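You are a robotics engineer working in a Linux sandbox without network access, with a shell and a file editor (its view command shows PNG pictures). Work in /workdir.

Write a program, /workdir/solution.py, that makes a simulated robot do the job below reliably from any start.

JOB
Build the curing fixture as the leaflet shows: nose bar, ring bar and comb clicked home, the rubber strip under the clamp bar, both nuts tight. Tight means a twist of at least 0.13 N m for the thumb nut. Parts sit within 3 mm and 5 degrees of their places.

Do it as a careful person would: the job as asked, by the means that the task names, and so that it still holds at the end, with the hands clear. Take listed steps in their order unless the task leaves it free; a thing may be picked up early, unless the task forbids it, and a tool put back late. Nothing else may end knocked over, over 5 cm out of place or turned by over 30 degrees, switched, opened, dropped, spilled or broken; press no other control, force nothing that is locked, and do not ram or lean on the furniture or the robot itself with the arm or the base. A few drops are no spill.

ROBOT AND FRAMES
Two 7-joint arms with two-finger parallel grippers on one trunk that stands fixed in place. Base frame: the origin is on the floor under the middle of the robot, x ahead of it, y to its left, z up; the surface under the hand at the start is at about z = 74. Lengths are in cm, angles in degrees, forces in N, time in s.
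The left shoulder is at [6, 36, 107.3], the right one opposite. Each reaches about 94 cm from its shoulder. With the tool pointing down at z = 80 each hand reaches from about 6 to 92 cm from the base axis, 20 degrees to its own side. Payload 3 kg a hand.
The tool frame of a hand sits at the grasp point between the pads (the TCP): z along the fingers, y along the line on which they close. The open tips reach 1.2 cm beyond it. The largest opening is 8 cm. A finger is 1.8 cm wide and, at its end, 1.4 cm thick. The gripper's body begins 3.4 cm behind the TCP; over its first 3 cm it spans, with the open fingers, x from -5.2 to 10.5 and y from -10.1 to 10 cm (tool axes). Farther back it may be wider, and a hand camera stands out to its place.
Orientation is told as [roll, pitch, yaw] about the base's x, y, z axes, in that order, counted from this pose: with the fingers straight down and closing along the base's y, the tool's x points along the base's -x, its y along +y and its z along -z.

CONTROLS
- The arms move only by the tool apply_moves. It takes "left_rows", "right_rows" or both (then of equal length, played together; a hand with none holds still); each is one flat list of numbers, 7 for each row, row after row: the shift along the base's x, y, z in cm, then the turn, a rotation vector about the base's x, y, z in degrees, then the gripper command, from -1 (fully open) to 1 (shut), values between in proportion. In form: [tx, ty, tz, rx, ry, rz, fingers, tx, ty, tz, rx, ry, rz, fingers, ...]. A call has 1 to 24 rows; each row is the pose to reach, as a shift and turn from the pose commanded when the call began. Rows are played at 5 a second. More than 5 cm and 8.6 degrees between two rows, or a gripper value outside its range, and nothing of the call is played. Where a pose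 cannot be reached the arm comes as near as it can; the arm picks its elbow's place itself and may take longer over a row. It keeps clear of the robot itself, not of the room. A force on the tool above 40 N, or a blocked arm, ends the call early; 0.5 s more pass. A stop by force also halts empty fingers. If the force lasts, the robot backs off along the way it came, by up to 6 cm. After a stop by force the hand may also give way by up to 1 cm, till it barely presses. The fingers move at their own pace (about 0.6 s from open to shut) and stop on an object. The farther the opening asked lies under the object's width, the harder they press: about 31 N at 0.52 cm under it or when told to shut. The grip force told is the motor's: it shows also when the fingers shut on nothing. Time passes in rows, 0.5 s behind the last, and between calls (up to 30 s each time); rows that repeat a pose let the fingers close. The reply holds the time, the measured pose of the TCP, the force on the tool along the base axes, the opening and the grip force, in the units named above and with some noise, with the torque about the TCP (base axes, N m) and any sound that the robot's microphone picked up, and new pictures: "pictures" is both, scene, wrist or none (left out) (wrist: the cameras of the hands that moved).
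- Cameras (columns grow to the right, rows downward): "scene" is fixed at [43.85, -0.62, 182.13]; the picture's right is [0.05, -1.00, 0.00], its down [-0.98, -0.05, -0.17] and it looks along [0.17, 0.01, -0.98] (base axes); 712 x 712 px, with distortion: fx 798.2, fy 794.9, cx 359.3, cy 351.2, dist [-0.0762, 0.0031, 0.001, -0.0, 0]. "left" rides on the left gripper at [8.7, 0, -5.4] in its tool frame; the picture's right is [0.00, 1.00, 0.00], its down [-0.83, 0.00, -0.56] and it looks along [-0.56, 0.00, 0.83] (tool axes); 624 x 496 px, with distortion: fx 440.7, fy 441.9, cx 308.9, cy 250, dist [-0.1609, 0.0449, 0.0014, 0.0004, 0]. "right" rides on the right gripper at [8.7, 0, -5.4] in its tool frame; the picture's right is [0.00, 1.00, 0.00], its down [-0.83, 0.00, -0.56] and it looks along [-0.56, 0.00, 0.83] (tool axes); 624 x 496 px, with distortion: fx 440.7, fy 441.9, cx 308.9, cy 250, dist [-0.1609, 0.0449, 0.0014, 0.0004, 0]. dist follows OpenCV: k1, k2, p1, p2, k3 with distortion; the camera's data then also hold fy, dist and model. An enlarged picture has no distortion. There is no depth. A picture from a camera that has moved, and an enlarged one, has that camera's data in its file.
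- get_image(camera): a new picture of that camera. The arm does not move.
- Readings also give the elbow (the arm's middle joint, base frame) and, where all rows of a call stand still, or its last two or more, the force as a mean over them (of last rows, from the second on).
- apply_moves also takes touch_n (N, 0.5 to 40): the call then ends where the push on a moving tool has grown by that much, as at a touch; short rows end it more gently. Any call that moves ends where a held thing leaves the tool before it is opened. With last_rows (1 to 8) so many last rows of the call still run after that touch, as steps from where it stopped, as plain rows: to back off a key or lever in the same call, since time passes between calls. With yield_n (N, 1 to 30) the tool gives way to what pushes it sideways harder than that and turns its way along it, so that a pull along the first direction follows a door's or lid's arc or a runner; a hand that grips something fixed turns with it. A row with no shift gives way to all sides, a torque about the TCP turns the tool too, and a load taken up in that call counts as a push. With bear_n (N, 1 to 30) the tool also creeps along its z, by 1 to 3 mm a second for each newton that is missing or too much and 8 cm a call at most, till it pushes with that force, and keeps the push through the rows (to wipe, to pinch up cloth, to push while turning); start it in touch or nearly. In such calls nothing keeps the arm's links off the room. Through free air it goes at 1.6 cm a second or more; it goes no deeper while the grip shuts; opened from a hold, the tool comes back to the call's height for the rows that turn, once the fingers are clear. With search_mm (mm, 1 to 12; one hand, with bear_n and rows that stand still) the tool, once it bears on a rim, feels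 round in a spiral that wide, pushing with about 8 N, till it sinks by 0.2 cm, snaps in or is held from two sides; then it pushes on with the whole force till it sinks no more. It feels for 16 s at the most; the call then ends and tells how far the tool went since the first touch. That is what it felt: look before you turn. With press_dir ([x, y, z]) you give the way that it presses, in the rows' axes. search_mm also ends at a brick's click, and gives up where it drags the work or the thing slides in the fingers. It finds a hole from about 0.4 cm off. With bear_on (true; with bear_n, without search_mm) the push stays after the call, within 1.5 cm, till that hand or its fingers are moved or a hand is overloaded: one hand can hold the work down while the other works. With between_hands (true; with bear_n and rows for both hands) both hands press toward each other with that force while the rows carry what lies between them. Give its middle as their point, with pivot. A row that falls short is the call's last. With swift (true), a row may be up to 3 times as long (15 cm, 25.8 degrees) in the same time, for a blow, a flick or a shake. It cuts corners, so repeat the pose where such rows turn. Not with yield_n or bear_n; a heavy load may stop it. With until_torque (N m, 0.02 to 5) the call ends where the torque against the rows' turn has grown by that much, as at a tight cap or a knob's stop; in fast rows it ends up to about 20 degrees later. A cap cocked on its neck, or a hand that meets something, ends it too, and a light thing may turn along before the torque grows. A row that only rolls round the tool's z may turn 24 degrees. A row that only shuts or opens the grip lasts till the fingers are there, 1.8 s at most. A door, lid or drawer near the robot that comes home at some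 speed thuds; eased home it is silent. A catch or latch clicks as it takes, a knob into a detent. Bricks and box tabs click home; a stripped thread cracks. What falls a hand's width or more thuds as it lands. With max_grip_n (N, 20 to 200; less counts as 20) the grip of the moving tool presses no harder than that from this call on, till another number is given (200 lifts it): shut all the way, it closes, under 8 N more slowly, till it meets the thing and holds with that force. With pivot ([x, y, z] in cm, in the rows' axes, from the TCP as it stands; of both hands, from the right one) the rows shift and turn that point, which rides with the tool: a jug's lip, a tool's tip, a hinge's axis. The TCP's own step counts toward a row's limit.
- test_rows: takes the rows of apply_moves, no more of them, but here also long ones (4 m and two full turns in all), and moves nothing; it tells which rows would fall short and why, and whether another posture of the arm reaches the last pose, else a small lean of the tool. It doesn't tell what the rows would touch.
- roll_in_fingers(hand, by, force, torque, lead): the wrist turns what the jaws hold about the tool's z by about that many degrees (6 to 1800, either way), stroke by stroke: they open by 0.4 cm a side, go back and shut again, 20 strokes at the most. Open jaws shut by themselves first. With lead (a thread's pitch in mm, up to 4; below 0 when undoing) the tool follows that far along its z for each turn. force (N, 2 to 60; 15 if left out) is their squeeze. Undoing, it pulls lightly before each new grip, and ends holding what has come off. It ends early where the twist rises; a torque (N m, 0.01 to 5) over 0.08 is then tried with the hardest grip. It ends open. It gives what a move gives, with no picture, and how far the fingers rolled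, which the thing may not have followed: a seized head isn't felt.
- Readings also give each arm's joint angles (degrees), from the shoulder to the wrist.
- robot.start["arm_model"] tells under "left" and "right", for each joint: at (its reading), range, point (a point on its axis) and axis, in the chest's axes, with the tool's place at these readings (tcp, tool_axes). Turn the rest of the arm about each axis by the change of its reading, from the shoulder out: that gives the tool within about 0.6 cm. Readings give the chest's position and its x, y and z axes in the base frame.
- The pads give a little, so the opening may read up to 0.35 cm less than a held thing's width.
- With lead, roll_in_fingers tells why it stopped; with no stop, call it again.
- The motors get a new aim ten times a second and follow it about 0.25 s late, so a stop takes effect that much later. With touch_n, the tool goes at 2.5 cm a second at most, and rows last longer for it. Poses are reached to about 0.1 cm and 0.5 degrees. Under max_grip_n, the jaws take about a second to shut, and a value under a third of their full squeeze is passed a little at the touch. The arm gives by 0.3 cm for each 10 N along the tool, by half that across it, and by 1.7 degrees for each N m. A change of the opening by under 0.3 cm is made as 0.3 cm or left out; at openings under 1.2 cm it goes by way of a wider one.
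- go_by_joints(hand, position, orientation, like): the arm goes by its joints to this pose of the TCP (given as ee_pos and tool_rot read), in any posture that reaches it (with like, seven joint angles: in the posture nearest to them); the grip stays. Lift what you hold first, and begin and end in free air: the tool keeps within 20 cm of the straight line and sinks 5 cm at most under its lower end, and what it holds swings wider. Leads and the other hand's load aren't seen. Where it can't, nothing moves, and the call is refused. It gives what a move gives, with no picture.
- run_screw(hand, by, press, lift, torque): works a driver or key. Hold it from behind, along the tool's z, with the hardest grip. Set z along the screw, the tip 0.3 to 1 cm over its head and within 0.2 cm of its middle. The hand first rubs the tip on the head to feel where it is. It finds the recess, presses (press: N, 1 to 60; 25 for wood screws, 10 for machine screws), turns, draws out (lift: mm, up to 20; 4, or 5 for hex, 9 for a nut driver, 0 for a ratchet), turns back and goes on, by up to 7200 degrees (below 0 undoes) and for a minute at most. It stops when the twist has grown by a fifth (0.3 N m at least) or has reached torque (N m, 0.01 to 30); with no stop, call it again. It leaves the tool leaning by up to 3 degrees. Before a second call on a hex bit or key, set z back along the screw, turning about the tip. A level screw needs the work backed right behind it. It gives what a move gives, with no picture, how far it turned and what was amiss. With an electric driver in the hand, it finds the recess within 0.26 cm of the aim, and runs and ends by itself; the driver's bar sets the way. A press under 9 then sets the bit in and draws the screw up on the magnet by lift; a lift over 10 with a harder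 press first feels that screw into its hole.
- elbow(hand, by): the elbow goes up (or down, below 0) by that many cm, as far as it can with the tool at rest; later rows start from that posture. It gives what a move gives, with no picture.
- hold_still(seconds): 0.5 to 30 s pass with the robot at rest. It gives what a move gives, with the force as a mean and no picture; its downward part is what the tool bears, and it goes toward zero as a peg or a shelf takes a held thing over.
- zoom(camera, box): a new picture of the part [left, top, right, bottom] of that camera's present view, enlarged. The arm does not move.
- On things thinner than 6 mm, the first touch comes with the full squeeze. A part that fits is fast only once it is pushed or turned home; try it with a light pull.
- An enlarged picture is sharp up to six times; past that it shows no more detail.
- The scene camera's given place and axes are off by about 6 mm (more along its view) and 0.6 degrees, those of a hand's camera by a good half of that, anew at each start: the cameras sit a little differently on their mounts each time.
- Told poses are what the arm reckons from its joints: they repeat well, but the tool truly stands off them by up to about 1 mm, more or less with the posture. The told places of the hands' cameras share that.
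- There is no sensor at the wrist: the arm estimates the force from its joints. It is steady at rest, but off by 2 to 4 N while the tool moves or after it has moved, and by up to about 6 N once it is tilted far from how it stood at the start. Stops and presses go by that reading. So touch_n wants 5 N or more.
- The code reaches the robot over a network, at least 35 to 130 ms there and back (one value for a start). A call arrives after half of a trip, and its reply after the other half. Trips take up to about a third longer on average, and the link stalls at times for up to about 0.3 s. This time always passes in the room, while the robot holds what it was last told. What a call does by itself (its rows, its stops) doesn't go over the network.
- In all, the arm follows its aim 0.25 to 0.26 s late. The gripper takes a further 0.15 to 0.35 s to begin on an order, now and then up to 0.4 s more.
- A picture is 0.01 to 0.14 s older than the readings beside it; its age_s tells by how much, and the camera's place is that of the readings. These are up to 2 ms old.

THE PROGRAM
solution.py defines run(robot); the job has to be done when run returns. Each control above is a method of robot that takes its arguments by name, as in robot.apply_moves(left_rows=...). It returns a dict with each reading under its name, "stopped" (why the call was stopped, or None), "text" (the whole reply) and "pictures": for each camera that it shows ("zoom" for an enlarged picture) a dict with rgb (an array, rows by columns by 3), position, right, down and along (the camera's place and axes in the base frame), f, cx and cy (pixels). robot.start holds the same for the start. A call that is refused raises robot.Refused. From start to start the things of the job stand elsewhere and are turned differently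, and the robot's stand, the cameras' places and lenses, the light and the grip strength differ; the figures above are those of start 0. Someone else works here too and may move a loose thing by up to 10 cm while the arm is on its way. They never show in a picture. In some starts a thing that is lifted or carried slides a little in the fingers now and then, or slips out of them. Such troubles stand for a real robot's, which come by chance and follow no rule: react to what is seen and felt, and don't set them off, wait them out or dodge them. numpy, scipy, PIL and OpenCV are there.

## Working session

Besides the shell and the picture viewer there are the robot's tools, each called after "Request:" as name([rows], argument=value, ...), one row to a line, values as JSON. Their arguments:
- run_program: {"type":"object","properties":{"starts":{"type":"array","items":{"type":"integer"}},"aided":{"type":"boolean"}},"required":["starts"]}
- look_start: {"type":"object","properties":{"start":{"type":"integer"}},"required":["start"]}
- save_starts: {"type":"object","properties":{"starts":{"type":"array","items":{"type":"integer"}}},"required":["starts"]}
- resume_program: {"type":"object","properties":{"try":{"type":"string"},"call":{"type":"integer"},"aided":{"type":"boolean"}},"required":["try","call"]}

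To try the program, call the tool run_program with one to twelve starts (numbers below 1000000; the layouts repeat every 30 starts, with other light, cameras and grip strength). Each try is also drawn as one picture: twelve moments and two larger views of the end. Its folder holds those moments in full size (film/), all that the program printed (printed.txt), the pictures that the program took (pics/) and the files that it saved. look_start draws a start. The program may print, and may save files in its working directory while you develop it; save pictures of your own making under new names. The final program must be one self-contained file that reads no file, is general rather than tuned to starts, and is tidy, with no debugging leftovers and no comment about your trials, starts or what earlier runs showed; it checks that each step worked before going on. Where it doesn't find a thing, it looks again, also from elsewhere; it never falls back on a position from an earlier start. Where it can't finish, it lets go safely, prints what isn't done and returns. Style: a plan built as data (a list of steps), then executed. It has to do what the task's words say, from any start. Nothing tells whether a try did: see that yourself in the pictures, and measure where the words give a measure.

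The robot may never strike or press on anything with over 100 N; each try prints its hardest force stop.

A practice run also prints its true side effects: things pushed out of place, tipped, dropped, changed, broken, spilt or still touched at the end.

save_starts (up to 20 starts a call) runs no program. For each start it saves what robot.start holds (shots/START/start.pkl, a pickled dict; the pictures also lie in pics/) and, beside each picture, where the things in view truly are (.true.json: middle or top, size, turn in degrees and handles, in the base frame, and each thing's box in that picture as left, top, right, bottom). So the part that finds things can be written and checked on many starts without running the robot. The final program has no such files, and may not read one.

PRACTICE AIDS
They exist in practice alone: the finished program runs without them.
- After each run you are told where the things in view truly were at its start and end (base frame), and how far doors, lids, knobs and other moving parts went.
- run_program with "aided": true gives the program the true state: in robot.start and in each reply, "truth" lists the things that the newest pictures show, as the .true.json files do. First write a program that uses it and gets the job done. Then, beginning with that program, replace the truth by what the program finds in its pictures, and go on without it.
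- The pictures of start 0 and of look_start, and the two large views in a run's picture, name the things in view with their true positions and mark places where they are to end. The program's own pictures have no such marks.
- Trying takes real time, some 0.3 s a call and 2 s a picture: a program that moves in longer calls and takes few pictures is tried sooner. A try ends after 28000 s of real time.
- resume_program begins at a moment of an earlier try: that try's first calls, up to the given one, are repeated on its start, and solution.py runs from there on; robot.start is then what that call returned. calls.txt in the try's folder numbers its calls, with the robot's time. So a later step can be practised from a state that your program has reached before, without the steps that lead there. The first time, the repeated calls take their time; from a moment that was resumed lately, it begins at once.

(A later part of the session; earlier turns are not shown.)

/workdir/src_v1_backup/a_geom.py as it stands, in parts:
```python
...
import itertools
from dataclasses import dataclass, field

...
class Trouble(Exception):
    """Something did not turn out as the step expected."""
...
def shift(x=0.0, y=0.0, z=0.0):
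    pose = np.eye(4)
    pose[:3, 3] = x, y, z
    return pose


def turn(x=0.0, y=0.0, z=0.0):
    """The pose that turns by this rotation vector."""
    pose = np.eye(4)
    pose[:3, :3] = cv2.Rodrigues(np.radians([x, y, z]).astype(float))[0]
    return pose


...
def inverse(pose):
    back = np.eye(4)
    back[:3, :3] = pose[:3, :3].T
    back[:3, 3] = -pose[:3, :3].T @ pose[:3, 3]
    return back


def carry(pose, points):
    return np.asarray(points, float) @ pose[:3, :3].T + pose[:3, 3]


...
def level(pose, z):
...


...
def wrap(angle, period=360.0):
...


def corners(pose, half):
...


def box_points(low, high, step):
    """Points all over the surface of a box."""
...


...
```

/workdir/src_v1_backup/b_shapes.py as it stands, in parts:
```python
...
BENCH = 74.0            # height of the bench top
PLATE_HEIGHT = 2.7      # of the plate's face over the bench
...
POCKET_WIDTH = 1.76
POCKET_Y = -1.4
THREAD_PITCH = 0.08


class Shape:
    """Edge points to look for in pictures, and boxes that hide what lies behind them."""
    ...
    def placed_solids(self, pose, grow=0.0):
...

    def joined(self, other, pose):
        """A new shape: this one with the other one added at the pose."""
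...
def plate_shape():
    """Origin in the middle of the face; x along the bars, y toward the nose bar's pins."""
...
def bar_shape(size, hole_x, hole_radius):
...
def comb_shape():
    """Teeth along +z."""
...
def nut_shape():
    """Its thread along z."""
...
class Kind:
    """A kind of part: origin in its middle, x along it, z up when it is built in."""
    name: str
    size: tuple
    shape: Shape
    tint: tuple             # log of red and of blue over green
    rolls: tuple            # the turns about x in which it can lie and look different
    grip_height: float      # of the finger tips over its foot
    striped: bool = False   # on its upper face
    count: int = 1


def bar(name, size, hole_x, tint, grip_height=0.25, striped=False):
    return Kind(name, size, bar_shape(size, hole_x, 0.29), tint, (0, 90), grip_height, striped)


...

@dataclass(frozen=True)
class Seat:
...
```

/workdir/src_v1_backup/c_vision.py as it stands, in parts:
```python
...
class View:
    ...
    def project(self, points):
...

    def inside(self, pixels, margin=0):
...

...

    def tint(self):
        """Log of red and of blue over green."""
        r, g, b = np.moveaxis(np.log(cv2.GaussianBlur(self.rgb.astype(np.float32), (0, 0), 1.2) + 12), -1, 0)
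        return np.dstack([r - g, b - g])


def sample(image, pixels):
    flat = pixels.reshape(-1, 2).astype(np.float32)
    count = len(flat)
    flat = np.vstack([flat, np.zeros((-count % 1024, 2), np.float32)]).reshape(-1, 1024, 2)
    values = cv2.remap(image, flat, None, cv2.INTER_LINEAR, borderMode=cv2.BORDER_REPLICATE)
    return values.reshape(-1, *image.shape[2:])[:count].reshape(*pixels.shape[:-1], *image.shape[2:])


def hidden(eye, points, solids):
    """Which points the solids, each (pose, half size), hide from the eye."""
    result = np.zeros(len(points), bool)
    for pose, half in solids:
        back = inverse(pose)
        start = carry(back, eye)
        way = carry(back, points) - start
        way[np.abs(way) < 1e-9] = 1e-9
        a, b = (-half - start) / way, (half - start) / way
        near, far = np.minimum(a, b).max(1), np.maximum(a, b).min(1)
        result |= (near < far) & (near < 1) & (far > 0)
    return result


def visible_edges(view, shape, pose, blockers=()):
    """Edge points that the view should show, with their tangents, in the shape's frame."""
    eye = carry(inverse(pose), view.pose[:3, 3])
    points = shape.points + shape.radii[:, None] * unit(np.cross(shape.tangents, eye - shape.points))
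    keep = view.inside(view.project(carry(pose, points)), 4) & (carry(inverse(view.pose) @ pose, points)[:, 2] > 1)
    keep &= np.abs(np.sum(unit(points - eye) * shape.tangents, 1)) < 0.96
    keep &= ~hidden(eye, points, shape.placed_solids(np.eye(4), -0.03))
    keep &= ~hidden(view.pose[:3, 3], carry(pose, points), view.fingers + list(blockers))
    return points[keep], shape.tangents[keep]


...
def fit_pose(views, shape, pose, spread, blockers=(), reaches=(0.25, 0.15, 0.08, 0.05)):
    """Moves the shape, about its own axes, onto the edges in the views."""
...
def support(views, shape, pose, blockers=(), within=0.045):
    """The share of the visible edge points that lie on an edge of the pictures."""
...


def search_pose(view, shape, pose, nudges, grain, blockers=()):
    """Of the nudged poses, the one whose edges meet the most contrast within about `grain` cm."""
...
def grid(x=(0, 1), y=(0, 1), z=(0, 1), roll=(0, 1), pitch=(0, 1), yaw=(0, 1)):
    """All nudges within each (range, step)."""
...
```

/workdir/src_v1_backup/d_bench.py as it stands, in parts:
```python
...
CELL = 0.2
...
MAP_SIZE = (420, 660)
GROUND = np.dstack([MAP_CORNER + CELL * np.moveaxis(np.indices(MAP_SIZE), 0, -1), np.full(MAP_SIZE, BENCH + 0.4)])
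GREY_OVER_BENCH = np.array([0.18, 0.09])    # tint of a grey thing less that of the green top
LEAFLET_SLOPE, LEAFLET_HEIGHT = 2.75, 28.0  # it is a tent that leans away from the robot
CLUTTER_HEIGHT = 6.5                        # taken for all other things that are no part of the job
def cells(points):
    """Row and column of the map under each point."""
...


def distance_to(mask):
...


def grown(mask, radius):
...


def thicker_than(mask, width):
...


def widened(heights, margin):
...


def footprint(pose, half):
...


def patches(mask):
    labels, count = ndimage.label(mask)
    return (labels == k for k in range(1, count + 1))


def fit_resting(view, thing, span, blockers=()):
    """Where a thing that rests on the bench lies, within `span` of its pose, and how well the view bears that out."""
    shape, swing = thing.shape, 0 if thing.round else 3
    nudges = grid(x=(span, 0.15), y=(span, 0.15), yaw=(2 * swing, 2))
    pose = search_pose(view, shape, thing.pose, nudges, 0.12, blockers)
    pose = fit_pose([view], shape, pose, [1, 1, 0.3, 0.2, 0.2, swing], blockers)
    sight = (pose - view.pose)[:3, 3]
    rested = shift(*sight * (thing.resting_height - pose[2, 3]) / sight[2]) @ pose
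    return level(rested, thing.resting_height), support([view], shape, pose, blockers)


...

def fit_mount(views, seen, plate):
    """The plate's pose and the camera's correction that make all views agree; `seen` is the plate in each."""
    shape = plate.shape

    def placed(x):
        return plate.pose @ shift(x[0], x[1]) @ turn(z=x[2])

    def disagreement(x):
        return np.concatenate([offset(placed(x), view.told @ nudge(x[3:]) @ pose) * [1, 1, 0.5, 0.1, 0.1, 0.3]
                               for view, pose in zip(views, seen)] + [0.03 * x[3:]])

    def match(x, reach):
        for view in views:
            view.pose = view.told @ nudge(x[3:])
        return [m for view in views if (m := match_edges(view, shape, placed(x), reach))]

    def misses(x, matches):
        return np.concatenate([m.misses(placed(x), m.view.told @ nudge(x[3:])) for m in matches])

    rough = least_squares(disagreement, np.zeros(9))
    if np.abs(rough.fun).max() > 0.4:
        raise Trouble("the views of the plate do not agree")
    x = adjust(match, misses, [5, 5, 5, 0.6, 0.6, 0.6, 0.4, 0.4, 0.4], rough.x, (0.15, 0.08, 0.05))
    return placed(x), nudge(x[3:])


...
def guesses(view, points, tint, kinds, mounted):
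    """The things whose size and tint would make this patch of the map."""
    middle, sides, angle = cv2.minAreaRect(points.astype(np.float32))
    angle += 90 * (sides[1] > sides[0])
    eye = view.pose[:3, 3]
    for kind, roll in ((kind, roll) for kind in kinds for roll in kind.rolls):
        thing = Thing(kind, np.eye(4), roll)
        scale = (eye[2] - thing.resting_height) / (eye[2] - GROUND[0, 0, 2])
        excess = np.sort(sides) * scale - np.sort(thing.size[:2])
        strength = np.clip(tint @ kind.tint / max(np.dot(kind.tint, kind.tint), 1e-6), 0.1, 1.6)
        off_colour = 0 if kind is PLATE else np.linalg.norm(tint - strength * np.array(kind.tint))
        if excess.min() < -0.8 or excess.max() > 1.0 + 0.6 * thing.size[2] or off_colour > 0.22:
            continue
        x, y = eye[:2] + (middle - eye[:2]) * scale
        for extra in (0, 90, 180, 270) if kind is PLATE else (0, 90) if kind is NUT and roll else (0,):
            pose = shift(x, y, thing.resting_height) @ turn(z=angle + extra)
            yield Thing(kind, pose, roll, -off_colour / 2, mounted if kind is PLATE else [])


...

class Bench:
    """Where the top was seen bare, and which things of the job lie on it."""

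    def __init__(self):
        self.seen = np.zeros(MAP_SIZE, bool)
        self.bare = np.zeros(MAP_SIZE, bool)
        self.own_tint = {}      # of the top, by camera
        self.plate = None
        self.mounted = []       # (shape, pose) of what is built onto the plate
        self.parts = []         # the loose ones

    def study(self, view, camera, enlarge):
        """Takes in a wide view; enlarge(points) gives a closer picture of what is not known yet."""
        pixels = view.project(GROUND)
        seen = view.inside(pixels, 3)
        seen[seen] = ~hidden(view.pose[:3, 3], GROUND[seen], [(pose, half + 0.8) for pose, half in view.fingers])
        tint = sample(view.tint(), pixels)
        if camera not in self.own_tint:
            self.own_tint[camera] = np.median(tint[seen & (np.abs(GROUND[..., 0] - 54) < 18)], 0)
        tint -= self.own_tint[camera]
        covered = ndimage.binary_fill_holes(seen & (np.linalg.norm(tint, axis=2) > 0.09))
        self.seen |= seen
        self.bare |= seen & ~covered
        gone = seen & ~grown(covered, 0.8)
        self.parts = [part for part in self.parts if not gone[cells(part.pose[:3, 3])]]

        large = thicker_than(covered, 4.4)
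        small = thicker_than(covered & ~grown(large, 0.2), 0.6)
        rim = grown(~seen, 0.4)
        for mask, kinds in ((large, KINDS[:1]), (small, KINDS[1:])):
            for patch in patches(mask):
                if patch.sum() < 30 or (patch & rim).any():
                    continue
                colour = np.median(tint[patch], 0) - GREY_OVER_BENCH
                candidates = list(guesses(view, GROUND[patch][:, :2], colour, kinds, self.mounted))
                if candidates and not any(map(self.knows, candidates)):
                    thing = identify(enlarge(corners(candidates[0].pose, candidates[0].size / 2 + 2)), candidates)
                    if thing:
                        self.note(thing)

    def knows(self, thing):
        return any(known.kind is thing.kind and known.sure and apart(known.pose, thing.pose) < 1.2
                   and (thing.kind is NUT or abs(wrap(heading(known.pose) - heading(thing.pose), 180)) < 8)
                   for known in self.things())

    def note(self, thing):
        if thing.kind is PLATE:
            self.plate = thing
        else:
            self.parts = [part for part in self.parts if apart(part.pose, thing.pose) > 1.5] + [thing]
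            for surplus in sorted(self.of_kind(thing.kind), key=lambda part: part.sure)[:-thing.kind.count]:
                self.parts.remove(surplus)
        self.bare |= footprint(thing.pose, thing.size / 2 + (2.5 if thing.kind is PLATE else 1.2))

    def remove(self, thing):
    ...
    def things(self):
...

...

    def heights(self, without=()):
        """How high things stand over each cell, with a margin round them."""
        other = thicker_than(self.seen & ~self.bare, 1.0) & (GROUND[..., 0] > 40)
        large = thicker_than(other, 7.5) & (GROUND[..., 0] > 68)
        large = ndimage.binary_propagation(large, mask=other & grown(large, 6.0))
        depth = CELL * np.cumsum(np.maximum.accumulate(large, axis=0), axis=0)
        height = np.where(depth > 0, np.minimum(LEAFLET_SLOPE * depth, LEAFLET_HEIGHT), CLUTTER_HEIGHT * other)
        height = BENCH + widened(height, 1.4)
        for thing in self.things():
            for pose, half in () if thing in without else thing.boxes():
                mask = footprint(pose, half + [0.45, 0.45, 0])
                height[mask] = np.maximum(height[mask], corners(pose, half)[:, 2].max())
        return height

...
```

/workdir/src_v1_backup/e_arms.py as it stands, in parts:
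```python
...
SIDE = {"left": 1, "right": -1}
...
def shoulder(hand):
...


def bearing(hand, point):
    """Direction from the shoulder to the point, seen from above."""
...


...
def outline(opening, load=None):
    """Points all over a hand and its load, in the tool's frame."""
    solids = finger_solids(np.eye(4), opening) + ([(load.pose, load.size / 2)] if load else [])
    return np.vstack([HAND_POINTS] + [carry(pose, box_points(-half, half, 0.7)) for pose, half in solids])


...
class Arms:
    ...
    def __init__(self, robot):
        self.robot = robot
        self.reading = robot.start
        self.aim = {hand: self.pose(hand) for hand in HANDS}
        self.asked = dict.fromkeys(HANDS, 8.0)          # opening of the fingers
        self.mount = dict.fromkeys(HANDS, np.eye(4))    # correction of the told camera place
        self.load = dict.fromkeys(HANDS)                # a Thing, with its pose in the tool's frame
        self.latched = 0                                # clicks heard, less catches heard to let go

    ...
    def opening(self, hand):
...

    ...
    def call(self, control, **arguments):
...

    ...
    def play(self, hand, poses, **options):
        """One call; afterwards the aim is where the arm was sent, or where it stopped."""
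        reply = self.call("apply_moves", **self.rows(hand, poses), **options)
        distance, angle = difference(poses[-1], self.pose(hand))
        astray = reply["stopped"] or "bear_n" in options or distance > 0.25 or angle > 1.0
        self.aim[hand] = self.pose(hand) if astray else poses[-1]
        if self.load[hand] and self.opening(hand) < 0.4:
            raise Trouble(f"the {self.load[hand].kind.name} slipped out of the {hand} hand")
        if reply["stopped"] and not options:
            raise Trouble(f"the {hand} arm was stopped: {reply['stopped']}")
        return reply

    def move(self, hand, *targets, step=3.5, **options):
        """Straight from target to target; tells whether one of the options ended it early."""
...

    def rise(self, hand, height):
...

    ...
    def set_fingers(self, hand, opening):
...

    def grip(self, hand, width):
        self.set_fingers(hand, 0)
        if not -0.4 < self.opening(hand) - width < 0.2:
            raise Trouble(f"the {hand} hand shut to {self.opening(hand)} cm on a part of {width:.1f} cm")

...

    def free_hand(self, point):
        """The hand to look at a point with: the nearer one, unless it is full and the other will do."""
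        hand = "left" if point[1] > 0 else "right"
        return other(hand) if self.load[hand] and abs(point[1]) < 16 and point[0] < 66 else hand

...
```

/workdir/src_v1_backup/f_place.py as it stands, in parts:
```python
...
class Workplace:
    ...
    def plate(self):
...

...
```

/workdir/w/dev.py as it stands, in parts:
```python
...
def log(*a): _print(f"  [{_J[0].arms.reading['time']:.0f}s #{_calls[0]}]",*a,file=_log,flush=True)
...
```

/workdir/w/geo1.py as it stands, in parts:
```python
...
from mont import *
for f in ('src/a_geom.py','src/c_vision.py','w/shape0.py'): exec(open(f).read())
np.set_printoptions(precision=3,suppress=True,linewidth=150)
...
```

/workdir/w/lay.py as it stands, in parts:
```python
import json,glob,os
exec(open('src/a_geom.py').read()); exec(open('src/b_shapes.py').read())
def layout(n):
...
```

View /workdir/w/a.png

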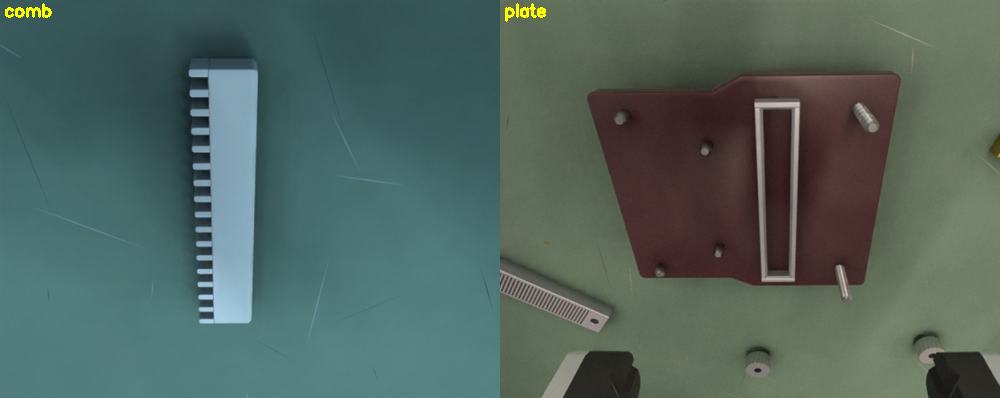

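```bash
cd /workdir; python3 - <<'E'
import re
def sub(f,a,b,n=1):
    s=open(f).read(); assert s.count(a)>=1,(f,a); assert n!=1 or s.count(a)==1,(f,a,s.count(a)); open(f,'w').write(s.replace(a,b))
def cut(f,a,b,new):
    s=open(f).read(); i=s.index(a); j=s.index(b,i) if b else len(s); open(f,'w').write(s[:i]+new+s[j:])
sub('src/a_geom.py','from dataclasses import dataclass, field','from dataclasses import dataclass, field, replace')
f='src/b_shapes.py'
sub(f,'THREAD_PITCH = 0.08\n','THREAD_PITCH = 0.08\nGREY = (0.18, 0.09, 0.35)   # a colour: log of red over green, of blue over green and of brightness, less the bench\'s\n')
sub(f,'    tint: tuple             # log of red and of blue over green\n','    colour: tuple\n')
cut(f,'def bar(name','@dataclass(frozen=True)','''def bar(name, size, hole_x, colour, grip_height=0.25, striped=False):
    return Kind(name, size, bar_shape(size, hole_x, 0.29), colour, (0, 90), grip_height, striped)


NOSE_BAR = bar("nose bar", (9.3, 2.0, 0.9), 4.0, GREY, striped=True)
RING_BAR = bar("ring bar", (8.04, 1.22, 0.9), 2.7, (0.33, -0.61, 0.0), 0.5, striped=True)
STRIP = bar("rubber strip", (10.4, 1.62, 0.8), 4.2, (0.68, -0.31, 0.0))
CLAMP_BAR = bar("clamp bar", (10.4, 1.6, 0.8), 4.2, (-0.17, 0.54, -0.16))
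COMB = Kind("comb", (8.6, 1.1, 1.8), comb_shape(), GREY, (0, 90, -90, 180), 0.85)
NUT = Kind("thumb nut", (1.88, 1.88, 1.4), nut_shape(), GREY, (0, 90), 0.55, count=2)
PLATE = Kind("plate", (11.0, 12.4, 2 * PLATE_HEIGHT), plate_shape(), (0.38, 0.14, -0.3), (0,), PLATE_HEIGHT + 0.15)
KINDS = (PLATE, NOSE_BAR, RING_BAR, COMB, STRIP, CLAMP_BAR, NUT)


@dataclass(eq=False)
class Thing:
    """A part somewhere; it lies rolled about the x axis of its pose."""
    kind: Kind
    pose: np.ndarray
    roll: int = 0
    score: float = 0.0      # how well a picture bore it out
    mounted: list = field(default_factory=list)     # of the plate: the seats that have their parts
    sure: bool = True       # False where it may have moved since it was seen
    fallen: bool = False    # found by its colour alone, and perhaps askew on other things
    in_view: tuple = ()     # of a load: its pose in the camera's frame, and how the camera saw it at that pose

    @property
    def size(self):
        return np.abs(turn(x=self.roll)[:3, :3]) @ self.kind.size

    @property
    def round(self):
        return self.kind is NUT and self.roll % 180 == 0

    @property
    def on_rim(self):
        return self.kind is NUT and not self.round

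    @property
    def width(self):
        """Where the fingers take it; they take the plate by the comb's pocket."""
        across = level(self.pose, 0)[:3, 1] @ self.pose[:3, :3]
        return {PLATE: POCKET_WIDTH, NUT: NUT.size[0]}.get(self.kind, np.abs(across) @ self.size)

    @property
    def resting_height(self):
        return BENCH + self.size[2] / 2

    @property
    def shape(self):
        shape = Shape().joined(self.kind.shape, turn(x=self.roll))
        for seat in self.mounted:
            shape = shape.joined(seat.kind.shape, seat.pose(seat.foot))
        return shape

    def pieces(self):
        """The boxes that it takes up, each (colour, pose, half size)."""
        if self.kind is not PLATE:
            return [(self.kind.colour, self.pose, self.size / 2)]
        own = [(PLATE.colour if half[1] > 2 else GREY, pose, np.maximum(half, (0.26, 0.26, 0)))
               for pose, half in PLATE.shape.placed_solids(self.pose)]
        return own + [(seat.kind.colour, self.pose @ seat.pose(seat.foot), np.divide(seat.kind.size, 2))
                      for seat in self.mounted]


''')
f='src/c_vision.py'
cut(f,'    def tint(self):','def sample','''    def colours(self):
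        """Log of red over green, of blue over green and of brightness."""
        r, g, b = np.moveaxis(np.log(cv2.GaussianBlur(self.rgb.astype(np.float32), (0, 0), 1.2) + 12), -1, 0)
        return np.dstack([r - g, b - g, (r + g + b) / 3])

    def depths(self, solids):
        """For each pixel of an enlarged picture, the depth at which it meets the first of the solids."""
        pixels = np.indices(self.size).T.reshape(-1, 2)
        ways = np.c_[(pixels - self.centre) / self.focal, np.ones(len(pixels))] @ self.pose[:3, :3].T
        return np.minimum(first_hits(self.pose[:3, 3], ways, solids), 1000).reshape(self.size[::-1]).astype(np.float32)


''')
cut(f,'def hidden(','def visible_edges','''def first_hits(eye, ways, solids):
    """After how many lengths each way from the eye meets the first of the solids, each (pose, half size)."""
    hits = np.full(len(ways), np.inf)
    for pose, half in solids:
        start, way = carry(inverse(pose), eye)[:, None], pose[:3, :3].T @ ways.T
        way[np.abs(way) < 1e-9] = 1e-9
        a, b = (-half[:, None] - start) / way, (half[:, None] - start) / way
        near, far = np.minimum(a, b).max(0), np.maximum(a, b).min(0)
        hits = np.where((near < far) & (far > 0), np.minimum(hits, near), hits)
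    return hits


def hidden(eye, points, solids):
    return first_hits(eye, points - eye, solids) < 1


''')
f='src/d_bench.py'
sub(f,'GREY_OVER_BENCH = np.array([0.18, 0.09])    # tint of a grey thing less that of the green top\n','')
cut(f,'def fit_resting','def fit_mount','''def stacked(heights, things, margin=0.45):
    """The heights with these things on them, each with a margin round it."""
    heights = heights.copy()
    for thing in things:
        for _, pose, half in thing.pieces():
            mask = footprint(pose, half + [margin, margin, 0])
            heights[mask] = np.maximum(heights[mask], corners(pose, half)[:, 2].max())
    return heights


def patches(mask):
    labels, count = ndimage.label(mask)
    return (labels == k for k in range(1, count + 1))


def fit_plate(view, plate, span):
    """The plate's pose in a view whose camera may be a centimetre off its told place."""
    shape, pose = plate.shape, plate.pose
    pose = search_pose(view, shape, pose, grid(x=(span, 0.3), y=(span, 0.3), z=(1.2, 0.6), yaw=(6, 3)), 0.3)
    pose = search_pose(view, shape, pose, grid(x=(0.6, 0.12), y=(0.6, 0.12), z=(0.75, 0.25), yaw=(2, 1)), 0.12)
    return fit_pose([view], shape, pose, [1, 1, 1, 0.5, 0.5, 3])


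def fit_resting(view, thing, span, blockers=()):
    """Where a thing that rests on the bench lies, within `span` of its pose, and how well the view bears that out."""
    shape, swing = thing.shape, 0 if thing.round else 3

    def starts():
        rough = search_pose(view, shape, thing.pose, grid(x=(span, 0.15), y=(span, 0.15), yaw=(2 * swing, 2)), 0.12, blockers)
        yield rough
        if thing.kind is PLATE:
            yield fit_plate(view, thing, span)
        else:       # teeth and stripes let a fit catch beside the true place
            yield from (rough @ shift(along) for along in (0.25, -0.25, 0.5, -0.5))

    score, pose = -1.0, None
    for start in starts():
        fit = fit_pose([view], shape, start, [1, 1, 0.3, 0.2, 0.2, swing], blockers)
        score, pose = max((score, pose), (support([view], shape, fit, blockers), fit), key=lambda pair: pair[0])
        if score > 0.75:
            break
    sight = (pose - view.pose)[:3, 3]
    rested = shift(*sight * (thing.resting_height - pose[2, 3]) / sight[2]) @ pose
    return level(rested, thing.resting_height), score


''')
s=open(f).read(); a='''def patches(mask):
    labels, count = ndimage.label(mask)
    return (labels == k for k in range(1, count + 1))


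'''; open(f,'w').write(s.replace(a,'',1))
sub(f,'''    """The things whose size and tint would make this patch of the map."""''','''    """The things whose size and tint, counted from grey, would make this patch of the map."""''')
sub(f,'''        strength = np.clip(tint @ kind.tint / max(np.dot(kind.tint, kind.tint), 1e-6), 0.1, 1.6)
        off_colour = 0 if kind is PLATE else np.linalg.norm(tint - strength * np.array(kind.tint))
''','''        own = np.subtract(kind.colour, GREY)[:2]
        strength = np.clip(tint @ own / max(own @ own, 1e-6), 0.1, 1.6)
        off_colour = 0 if kind is PLATE else np.linalg.norm(tint - strength * own)
''')
cut(f,'class Bench:','class Bench:','''def colour_votes(view, kind, known, points, ground):
    """For each point, from -1 to 1: whether the view shows the kind's colour there; 0 where known things are in the way.

    `ground` is points of the bare bench, whose colour the others are counted from.
    """
    colours, pixels = view.colours(), view.project(ground)
    colours -= np.median(sample(colours, pixels[view.inside(pixels)]), 0)
    distances = {colour: np.linalg.norm((colours - colour) * (1, 1, 0.2), axis=2)
                 for colour in {(0, 0, 0), *(each.colour for each in KINDS)}}
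    own = distances.pop(kind.colour)
    votes = np.clip((np.min(list(distances.values()), 0) - own) / 0.06, -1, 1).astype(np.float32)
    pieces = [piece for thing in known for piece in thing.pieces()]
    depths = view.depths([(pose, half) for _, pose, half in pieces] + [(pose, half + 0.4) for pose, half in view.fingers])
    alike = view.depths([(pose, half + 0.2) for colour, pose, half in pieces if colour == kind.colour])
    votes[(votes > 0) & (alike < depths)] = 0
    local = carry(inverse(view.pose), points)
    pixels = view.pixels(local)
    return sample(votes, pixels) * (view.inside(pixels) & (local[..., 2] < sample(depths, pixels) + 0.1))


def fit_votes(kind, votes, corner, heights):
    """The part that best fills the cubes that were voted for, lying any way on what is under it."""
    half = np.divide(kind.size, 2) - 0.05
    points = box_points(-half, half, 0.4 if kind is NUT else 0.6)
    if kind is NUT:
        points[:, :2] *= half[0] / np.maximum(np.linalg.norm(points[:, :2], axis=1, keepdims=True), half[0])

    def scores(trials):
        axes = Rotation.from_euler("xyz", trials[:, 3:], degrees=True).as_matrix()
        placed = points @ axes.transpose(0, 2, 1) + trials[:, None, :3]
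        index = np.clip(np.rint((placed - corner) / CELL).astype(int), 0, np.subtract(votes.shape, 1))
        hover = np.min(placed[..., 2] - heights[cells(placed)], 1)
        return votes[tuple(np.moveaxis(index, -1, 0))].mean(1) - 0.25 * np.maximum(0, hover - 0.1)

    random = np.random.default_rng(0)
    seeds = np.argsort(ndimage.uniform_filter(votes, 4), axis=None)[-3000:]
    middles = corner + CELL * np.c_[np.unravel_index(random.choice(seeds, 15000), votes.shape)]
    tilt = 0 if kind is NUT else 1
    trials = np.c_[middles, random.uniform(-90, 90, 15000), random.normal(0, 15 * tilt, 15000), random.uniform(0, 180, 15000)]
    for spread in np.geomspace(1, 0.08, 14):
        best = trials[np.argsort(scores(trials))[-60:]]
        steps = random.normal(0, spread * np.array([0.5, 0.5, 0.3, 25, 5 * tilt, 6 if tilt else 25]), (3000, 6))
        trials = np.vstack([best, np.repeat(best, 50, 0) + steps])
    x, y, z, roll, pitch, yaw = best[-1]
    pose = shift(x, y, z) @ turn(z=yaw) @ turn(y=pitch) @ turn(x=wrap(roll, 90))
    return Thing(kind, pose, round(roll / 90) % 2 * 90, scores(best[-1:])[0], fallen=True)


''')
sub(f,'# (shape, pose) of what is built onto the plate','# the seats that have their parts')
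sub(f,'sample(view.tint(), pixels)','sample(view.colours(), pixels)[..., :2]')
sub(f,'- GREY_OVER_BENCH','- GREY[:2]')
sub(f,'''        self.bare |= footprint(thing.pose, thing.size / 2 + (2.5 if thing.kind is PLATE else 1.2))
''','''        if thing.sure:
            self.bare |= footprint(thing.pose, thing.size / 2 + (2.5 if thing.kind is PLATE else 1.2))
''')
sub(f,'''    def knows(self, thing):''','''    def trace(self, views, kind, x, y):
        """Takes in enlarged views from several sides, to find a part that lies on or against other things."""
        corner = np.array([x - 13, y - 13, BENCH - 2 * CELL])
        cubes = corner + CELL * np.moveaxis(np.indices((131, 131, 45)), 0, -1)
        known = [thing for thing in self.things() if thing.sure]
        ground = cubes[:, :, 2][self.bare[cells(cubes[:, :, 2])]]
        votes = np.mean([colour_votes(view, kind, known, cubes, ground) for view in views], 0)
        votes[~grown(self.bare, 1.6)[cells(cubes[:, :, 2])]] = -1
        votes[[0, -1]] = votes[:, [0, -1]] = votes[..., [0, 1, -1]] = -1
        thing = fit_votes(kind, votes, corner, stacked(np.full(MAP_SIZE, BENCH), known, 0))
        if thing.score > 0.2:
            self.note(thing)

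    def knows(self, thing):''')
cut(f,'    def heights(self',None,'''    def surroundings(self):
        """How high all that is no part of the job stands over each cell, with a margin round it."""
        past_edge = np.maximum.accumulate(self.bare, axis=0) | (GROUND[..., 0] > 48)
        other = thicker_than(self.seen & ~self.bare, 1.0) & past_edge & (GROUND[..., 0] > 40)
        large = thicker_than(other, 7.5) & (GROUND[..., 0] > 68)
        large = ndimage.binary_propagation(large, mask=other & grown(large, 6.0))
        depth = CELL * np.cumsum(np.maximum.accumulate(large, axis=0), axis=0)
        height = np.where(depth > 0, np.minimum(LEAFLET_SLOPE * depth, LEAFLET_HEIGHT), CLUTTER_HEIGHT * other)
        return BENCH + widened(height, 1.4)

    def heights(self):
        return stacked(self.surroundings(), self.things())

    def unsafe(self):
        """The cells that are not known to be bench top."""
        return thicker_than(~self.bare, 1.0)

    def room(self, things):
        """How far each cell lies from these things and all else but bare bench, and how far from what is tall."""
        heights = stacked(self.surroundings(), things)
        return distance_to(self.unsafe() | (heights > BENCH + 0.1)), distance_to(heights > BENCH + CLUTTER_HEIGHT + 0.5)


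''')

f='src/e_arms.py'
sub(f,'carry(pose, box_points(-half, half, 0.7))','carry(pose, box_points(-half, half, 0.45))')
sub(f,'''        self.latched = 0 ''','''        self.dropped = []                               # Things, with the poses that they were last held at
        self.latched = 0 ''')
sub(f,'''            raise Trouble(f"the {self.load[hand].kind.name} slipped out of the {hand} hand")
''','''            self.dropped.append(self.unload(hand))
            raise Trouble(f"the {self.dropped[-1].kind.name} slipped out of the {hand} hand")
''')
cut(f,'    def grip(self','    def free_hand','''    def grip(self, hand, width, under=0.4):
        self.set_fingers(hand, 0)
        if not -under < self.opening(hand) - width < under / 2:
            raise Trouble(f"the {hand} hand shut to {self.opening(hand)} cm on a part of {width:.1f} cm")

    def unload(self, hand):
        """What was held, with its pose in the base frame."""
        thing, self.load[hand] = self.load[hand], None
        thing.pose = self.pose(hand) @ thing.pose
        return thing

    def release(self, hand, play):
        thing = self.unload(hand)
        self.set_fingers(hand, self.opening(hand) + play)
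        return thing

    def spin(self, hand, **arguments):
        """Rolls what lies between the fingers, then lifts the hand and turns the wrist back the way it came."""
        before = self.reading[f"{hand}_joint angles"][6]
        reply = self.call("roll_in_fingers", hand=hand, **arguments)
        self.aim[hand], self.asked[hand] = self.pose(hand), self.opening(hand)
        self.rise(hand, 3)
        wound = SIDE[hand] * (self.reading[f"{hand}_joint angles"][6] - before)
        self.move(hand, *(self.aim[hand] @ turn(z=wound * share) for share in (0.5, 1)))
        return reply

    def lift_elbow(self, hand):
        """Brings an elbow that has drifted to the side back up over the arm."""
        for _ in range(2):
            tool = self.pose(hand)
            across = turn(z=bearing(hand, carry(tool, (0, 0, -20.7))))[:3, 1]
            if tool[2, 2] < -0.7 and abs(across @ (self.reading[f"{hand}_elbow"] - shoulder(hand))) > 6:
                self.call("elbow", hand=hand, by=20)

''')
E
grep -n "elbow" -r runs/02[345]*/printed.txt | head -12; grep -n -i "elbow" runs/02[345]*/calls.txt | head
```

```text
runs/023_start11/printed.txt:1:{'right_ee_pos': [48.93, 3.39, 83.42], 'right_tool_rot': [-0.9, 0.5, -94.1], 'right_force': [-0.4, 1.5, -0.2], 'right_wrist_torque': [0.11, -0.13, 0.0], 'right_width': 2.83, 'right_grasp_force': 0.1, 'right_joint angles': [71.7, 30.8, -29.1, 118.8, 26.4, 36.8, 118.4], 'right_elbow': [16.8, -15.97, 130.7]}
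runs/024_start11/printed.txt:1:430.5 {'ee_pos': [48.99, 3.66, 80.55], 'tool_rot': [0.3, 0.2, 46.2], 'width': 2.74, 'joint angles': [71.6, 35.1, -28.3, 117.5, 29.3, 34.6, -23.2], 'elbow': [17.3, -14.37, 129.0]} None None
runs/024_start11/printed.txt:2:437.2 {'ee_pos': [48.96, 3.68, 80.54], 'tool_rot': [0.0, 0.2, -14.0], 'width': 2.83, 'joint angles': [71.1, 34.8, -27.6, 117.7, 28.5, 34.1, 37.6], 'elbow': [17.41, -14.52, 129.12]} 60.0 None
runs/024_start11/printed.txt:3:451.6 {'ee_pos': [48.91, 3.68, 80.52], 'tool_rot': [-0.5, -0.2, -73.9], 'width': 2.81, 'joint angles': [75.1, 36.3, -31.8, 117.2, 32.3, 35.9, 95.1], 'elbow': [16.47, -13.6, 128.6]} 120.0 None
runs/024_start11/printed.txt:4:479.7 {'ee_pos': [48.96, 3.55, 80.56], 'tool_rot': [-0.6, 0.2, -74.0], 'width': 2.92, 'joint angles': [62.7, 32.6, -19.4, 118.3, 20.3, 32.7, 102.7], 'elbow': [19.3, -16.31, 129.7]} 360.0 None
runs/024_start11/printed.txt:14:left_elbow: [12.8, 36.1, 139.3]
runs/025_start11/printed.txt:1:430.5 {'ee_pos': [48.99, 3.66, 80.55], 'tool_rot': [0.3, 0.2, 46.2], 'joint angles': [71.6, 35.1, -28.3, 117.5, 29.3, 34.6, -23.2], 'elbow': [17.3, -14.37, 129.0]} None
runs/025_start11/printed.txt:2:431.7 {'ee_pos': [48.98, 3.67, 86.6], 'tool_rot': [0.0, 0.4, 46.2], 'joint angles': [74.8, 27.7, -32.5, 118.7, 22.9, 40.1, -18.8], 'elbow': [15.8, -17.1, 132.0]} None
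runs/025_start11/printed.txt:3:432.7 {'ee_pos': [49.0, 3.67, 86.59], 'tool_rot': [0.0, 0.4, 46.1], 'joint angles': [67.6, 25.9, -25.1, 119.0, 17.1, 38.9, -15.0], 'elbow': [17.11, -18.39, 132.5]} None
runs/025_start11/printed.txt:4:['left_elbow: [12.8, 36.1, 139.3]', 'right_elbow: [17.11, -18.39, 132.5]', 'right hand out of reach, approached as far as the arm can: row 1']
runs/025_start11/printed.txt:5:434.0 {'ee_pos': [48.93, 3.66, 86.54], 'tool_rot': [0.0, 0.4, 46.2], 'joint angles': [45.4, 23.4, -2.6, 119.6, 1.6, 37.5, -4.5], 'elbow': [20.41, -22.02, 133.0]} None
runs/025_start11/printed.txt:6:['left_elbow: [12.8, 36.1, 139.3]', 'right_elbow: [20.41, -22.02, 133.0]', 'right hand out of reach, approached as far as the arm can: row 1']
runs/025_start11/calls.txt:306:306 432.7 s elbow
runs/025_start11/calls.txt:307:307 434.0 s elbow
runs/025_start11/calls.txt:308:308 434.9 s elbow
```

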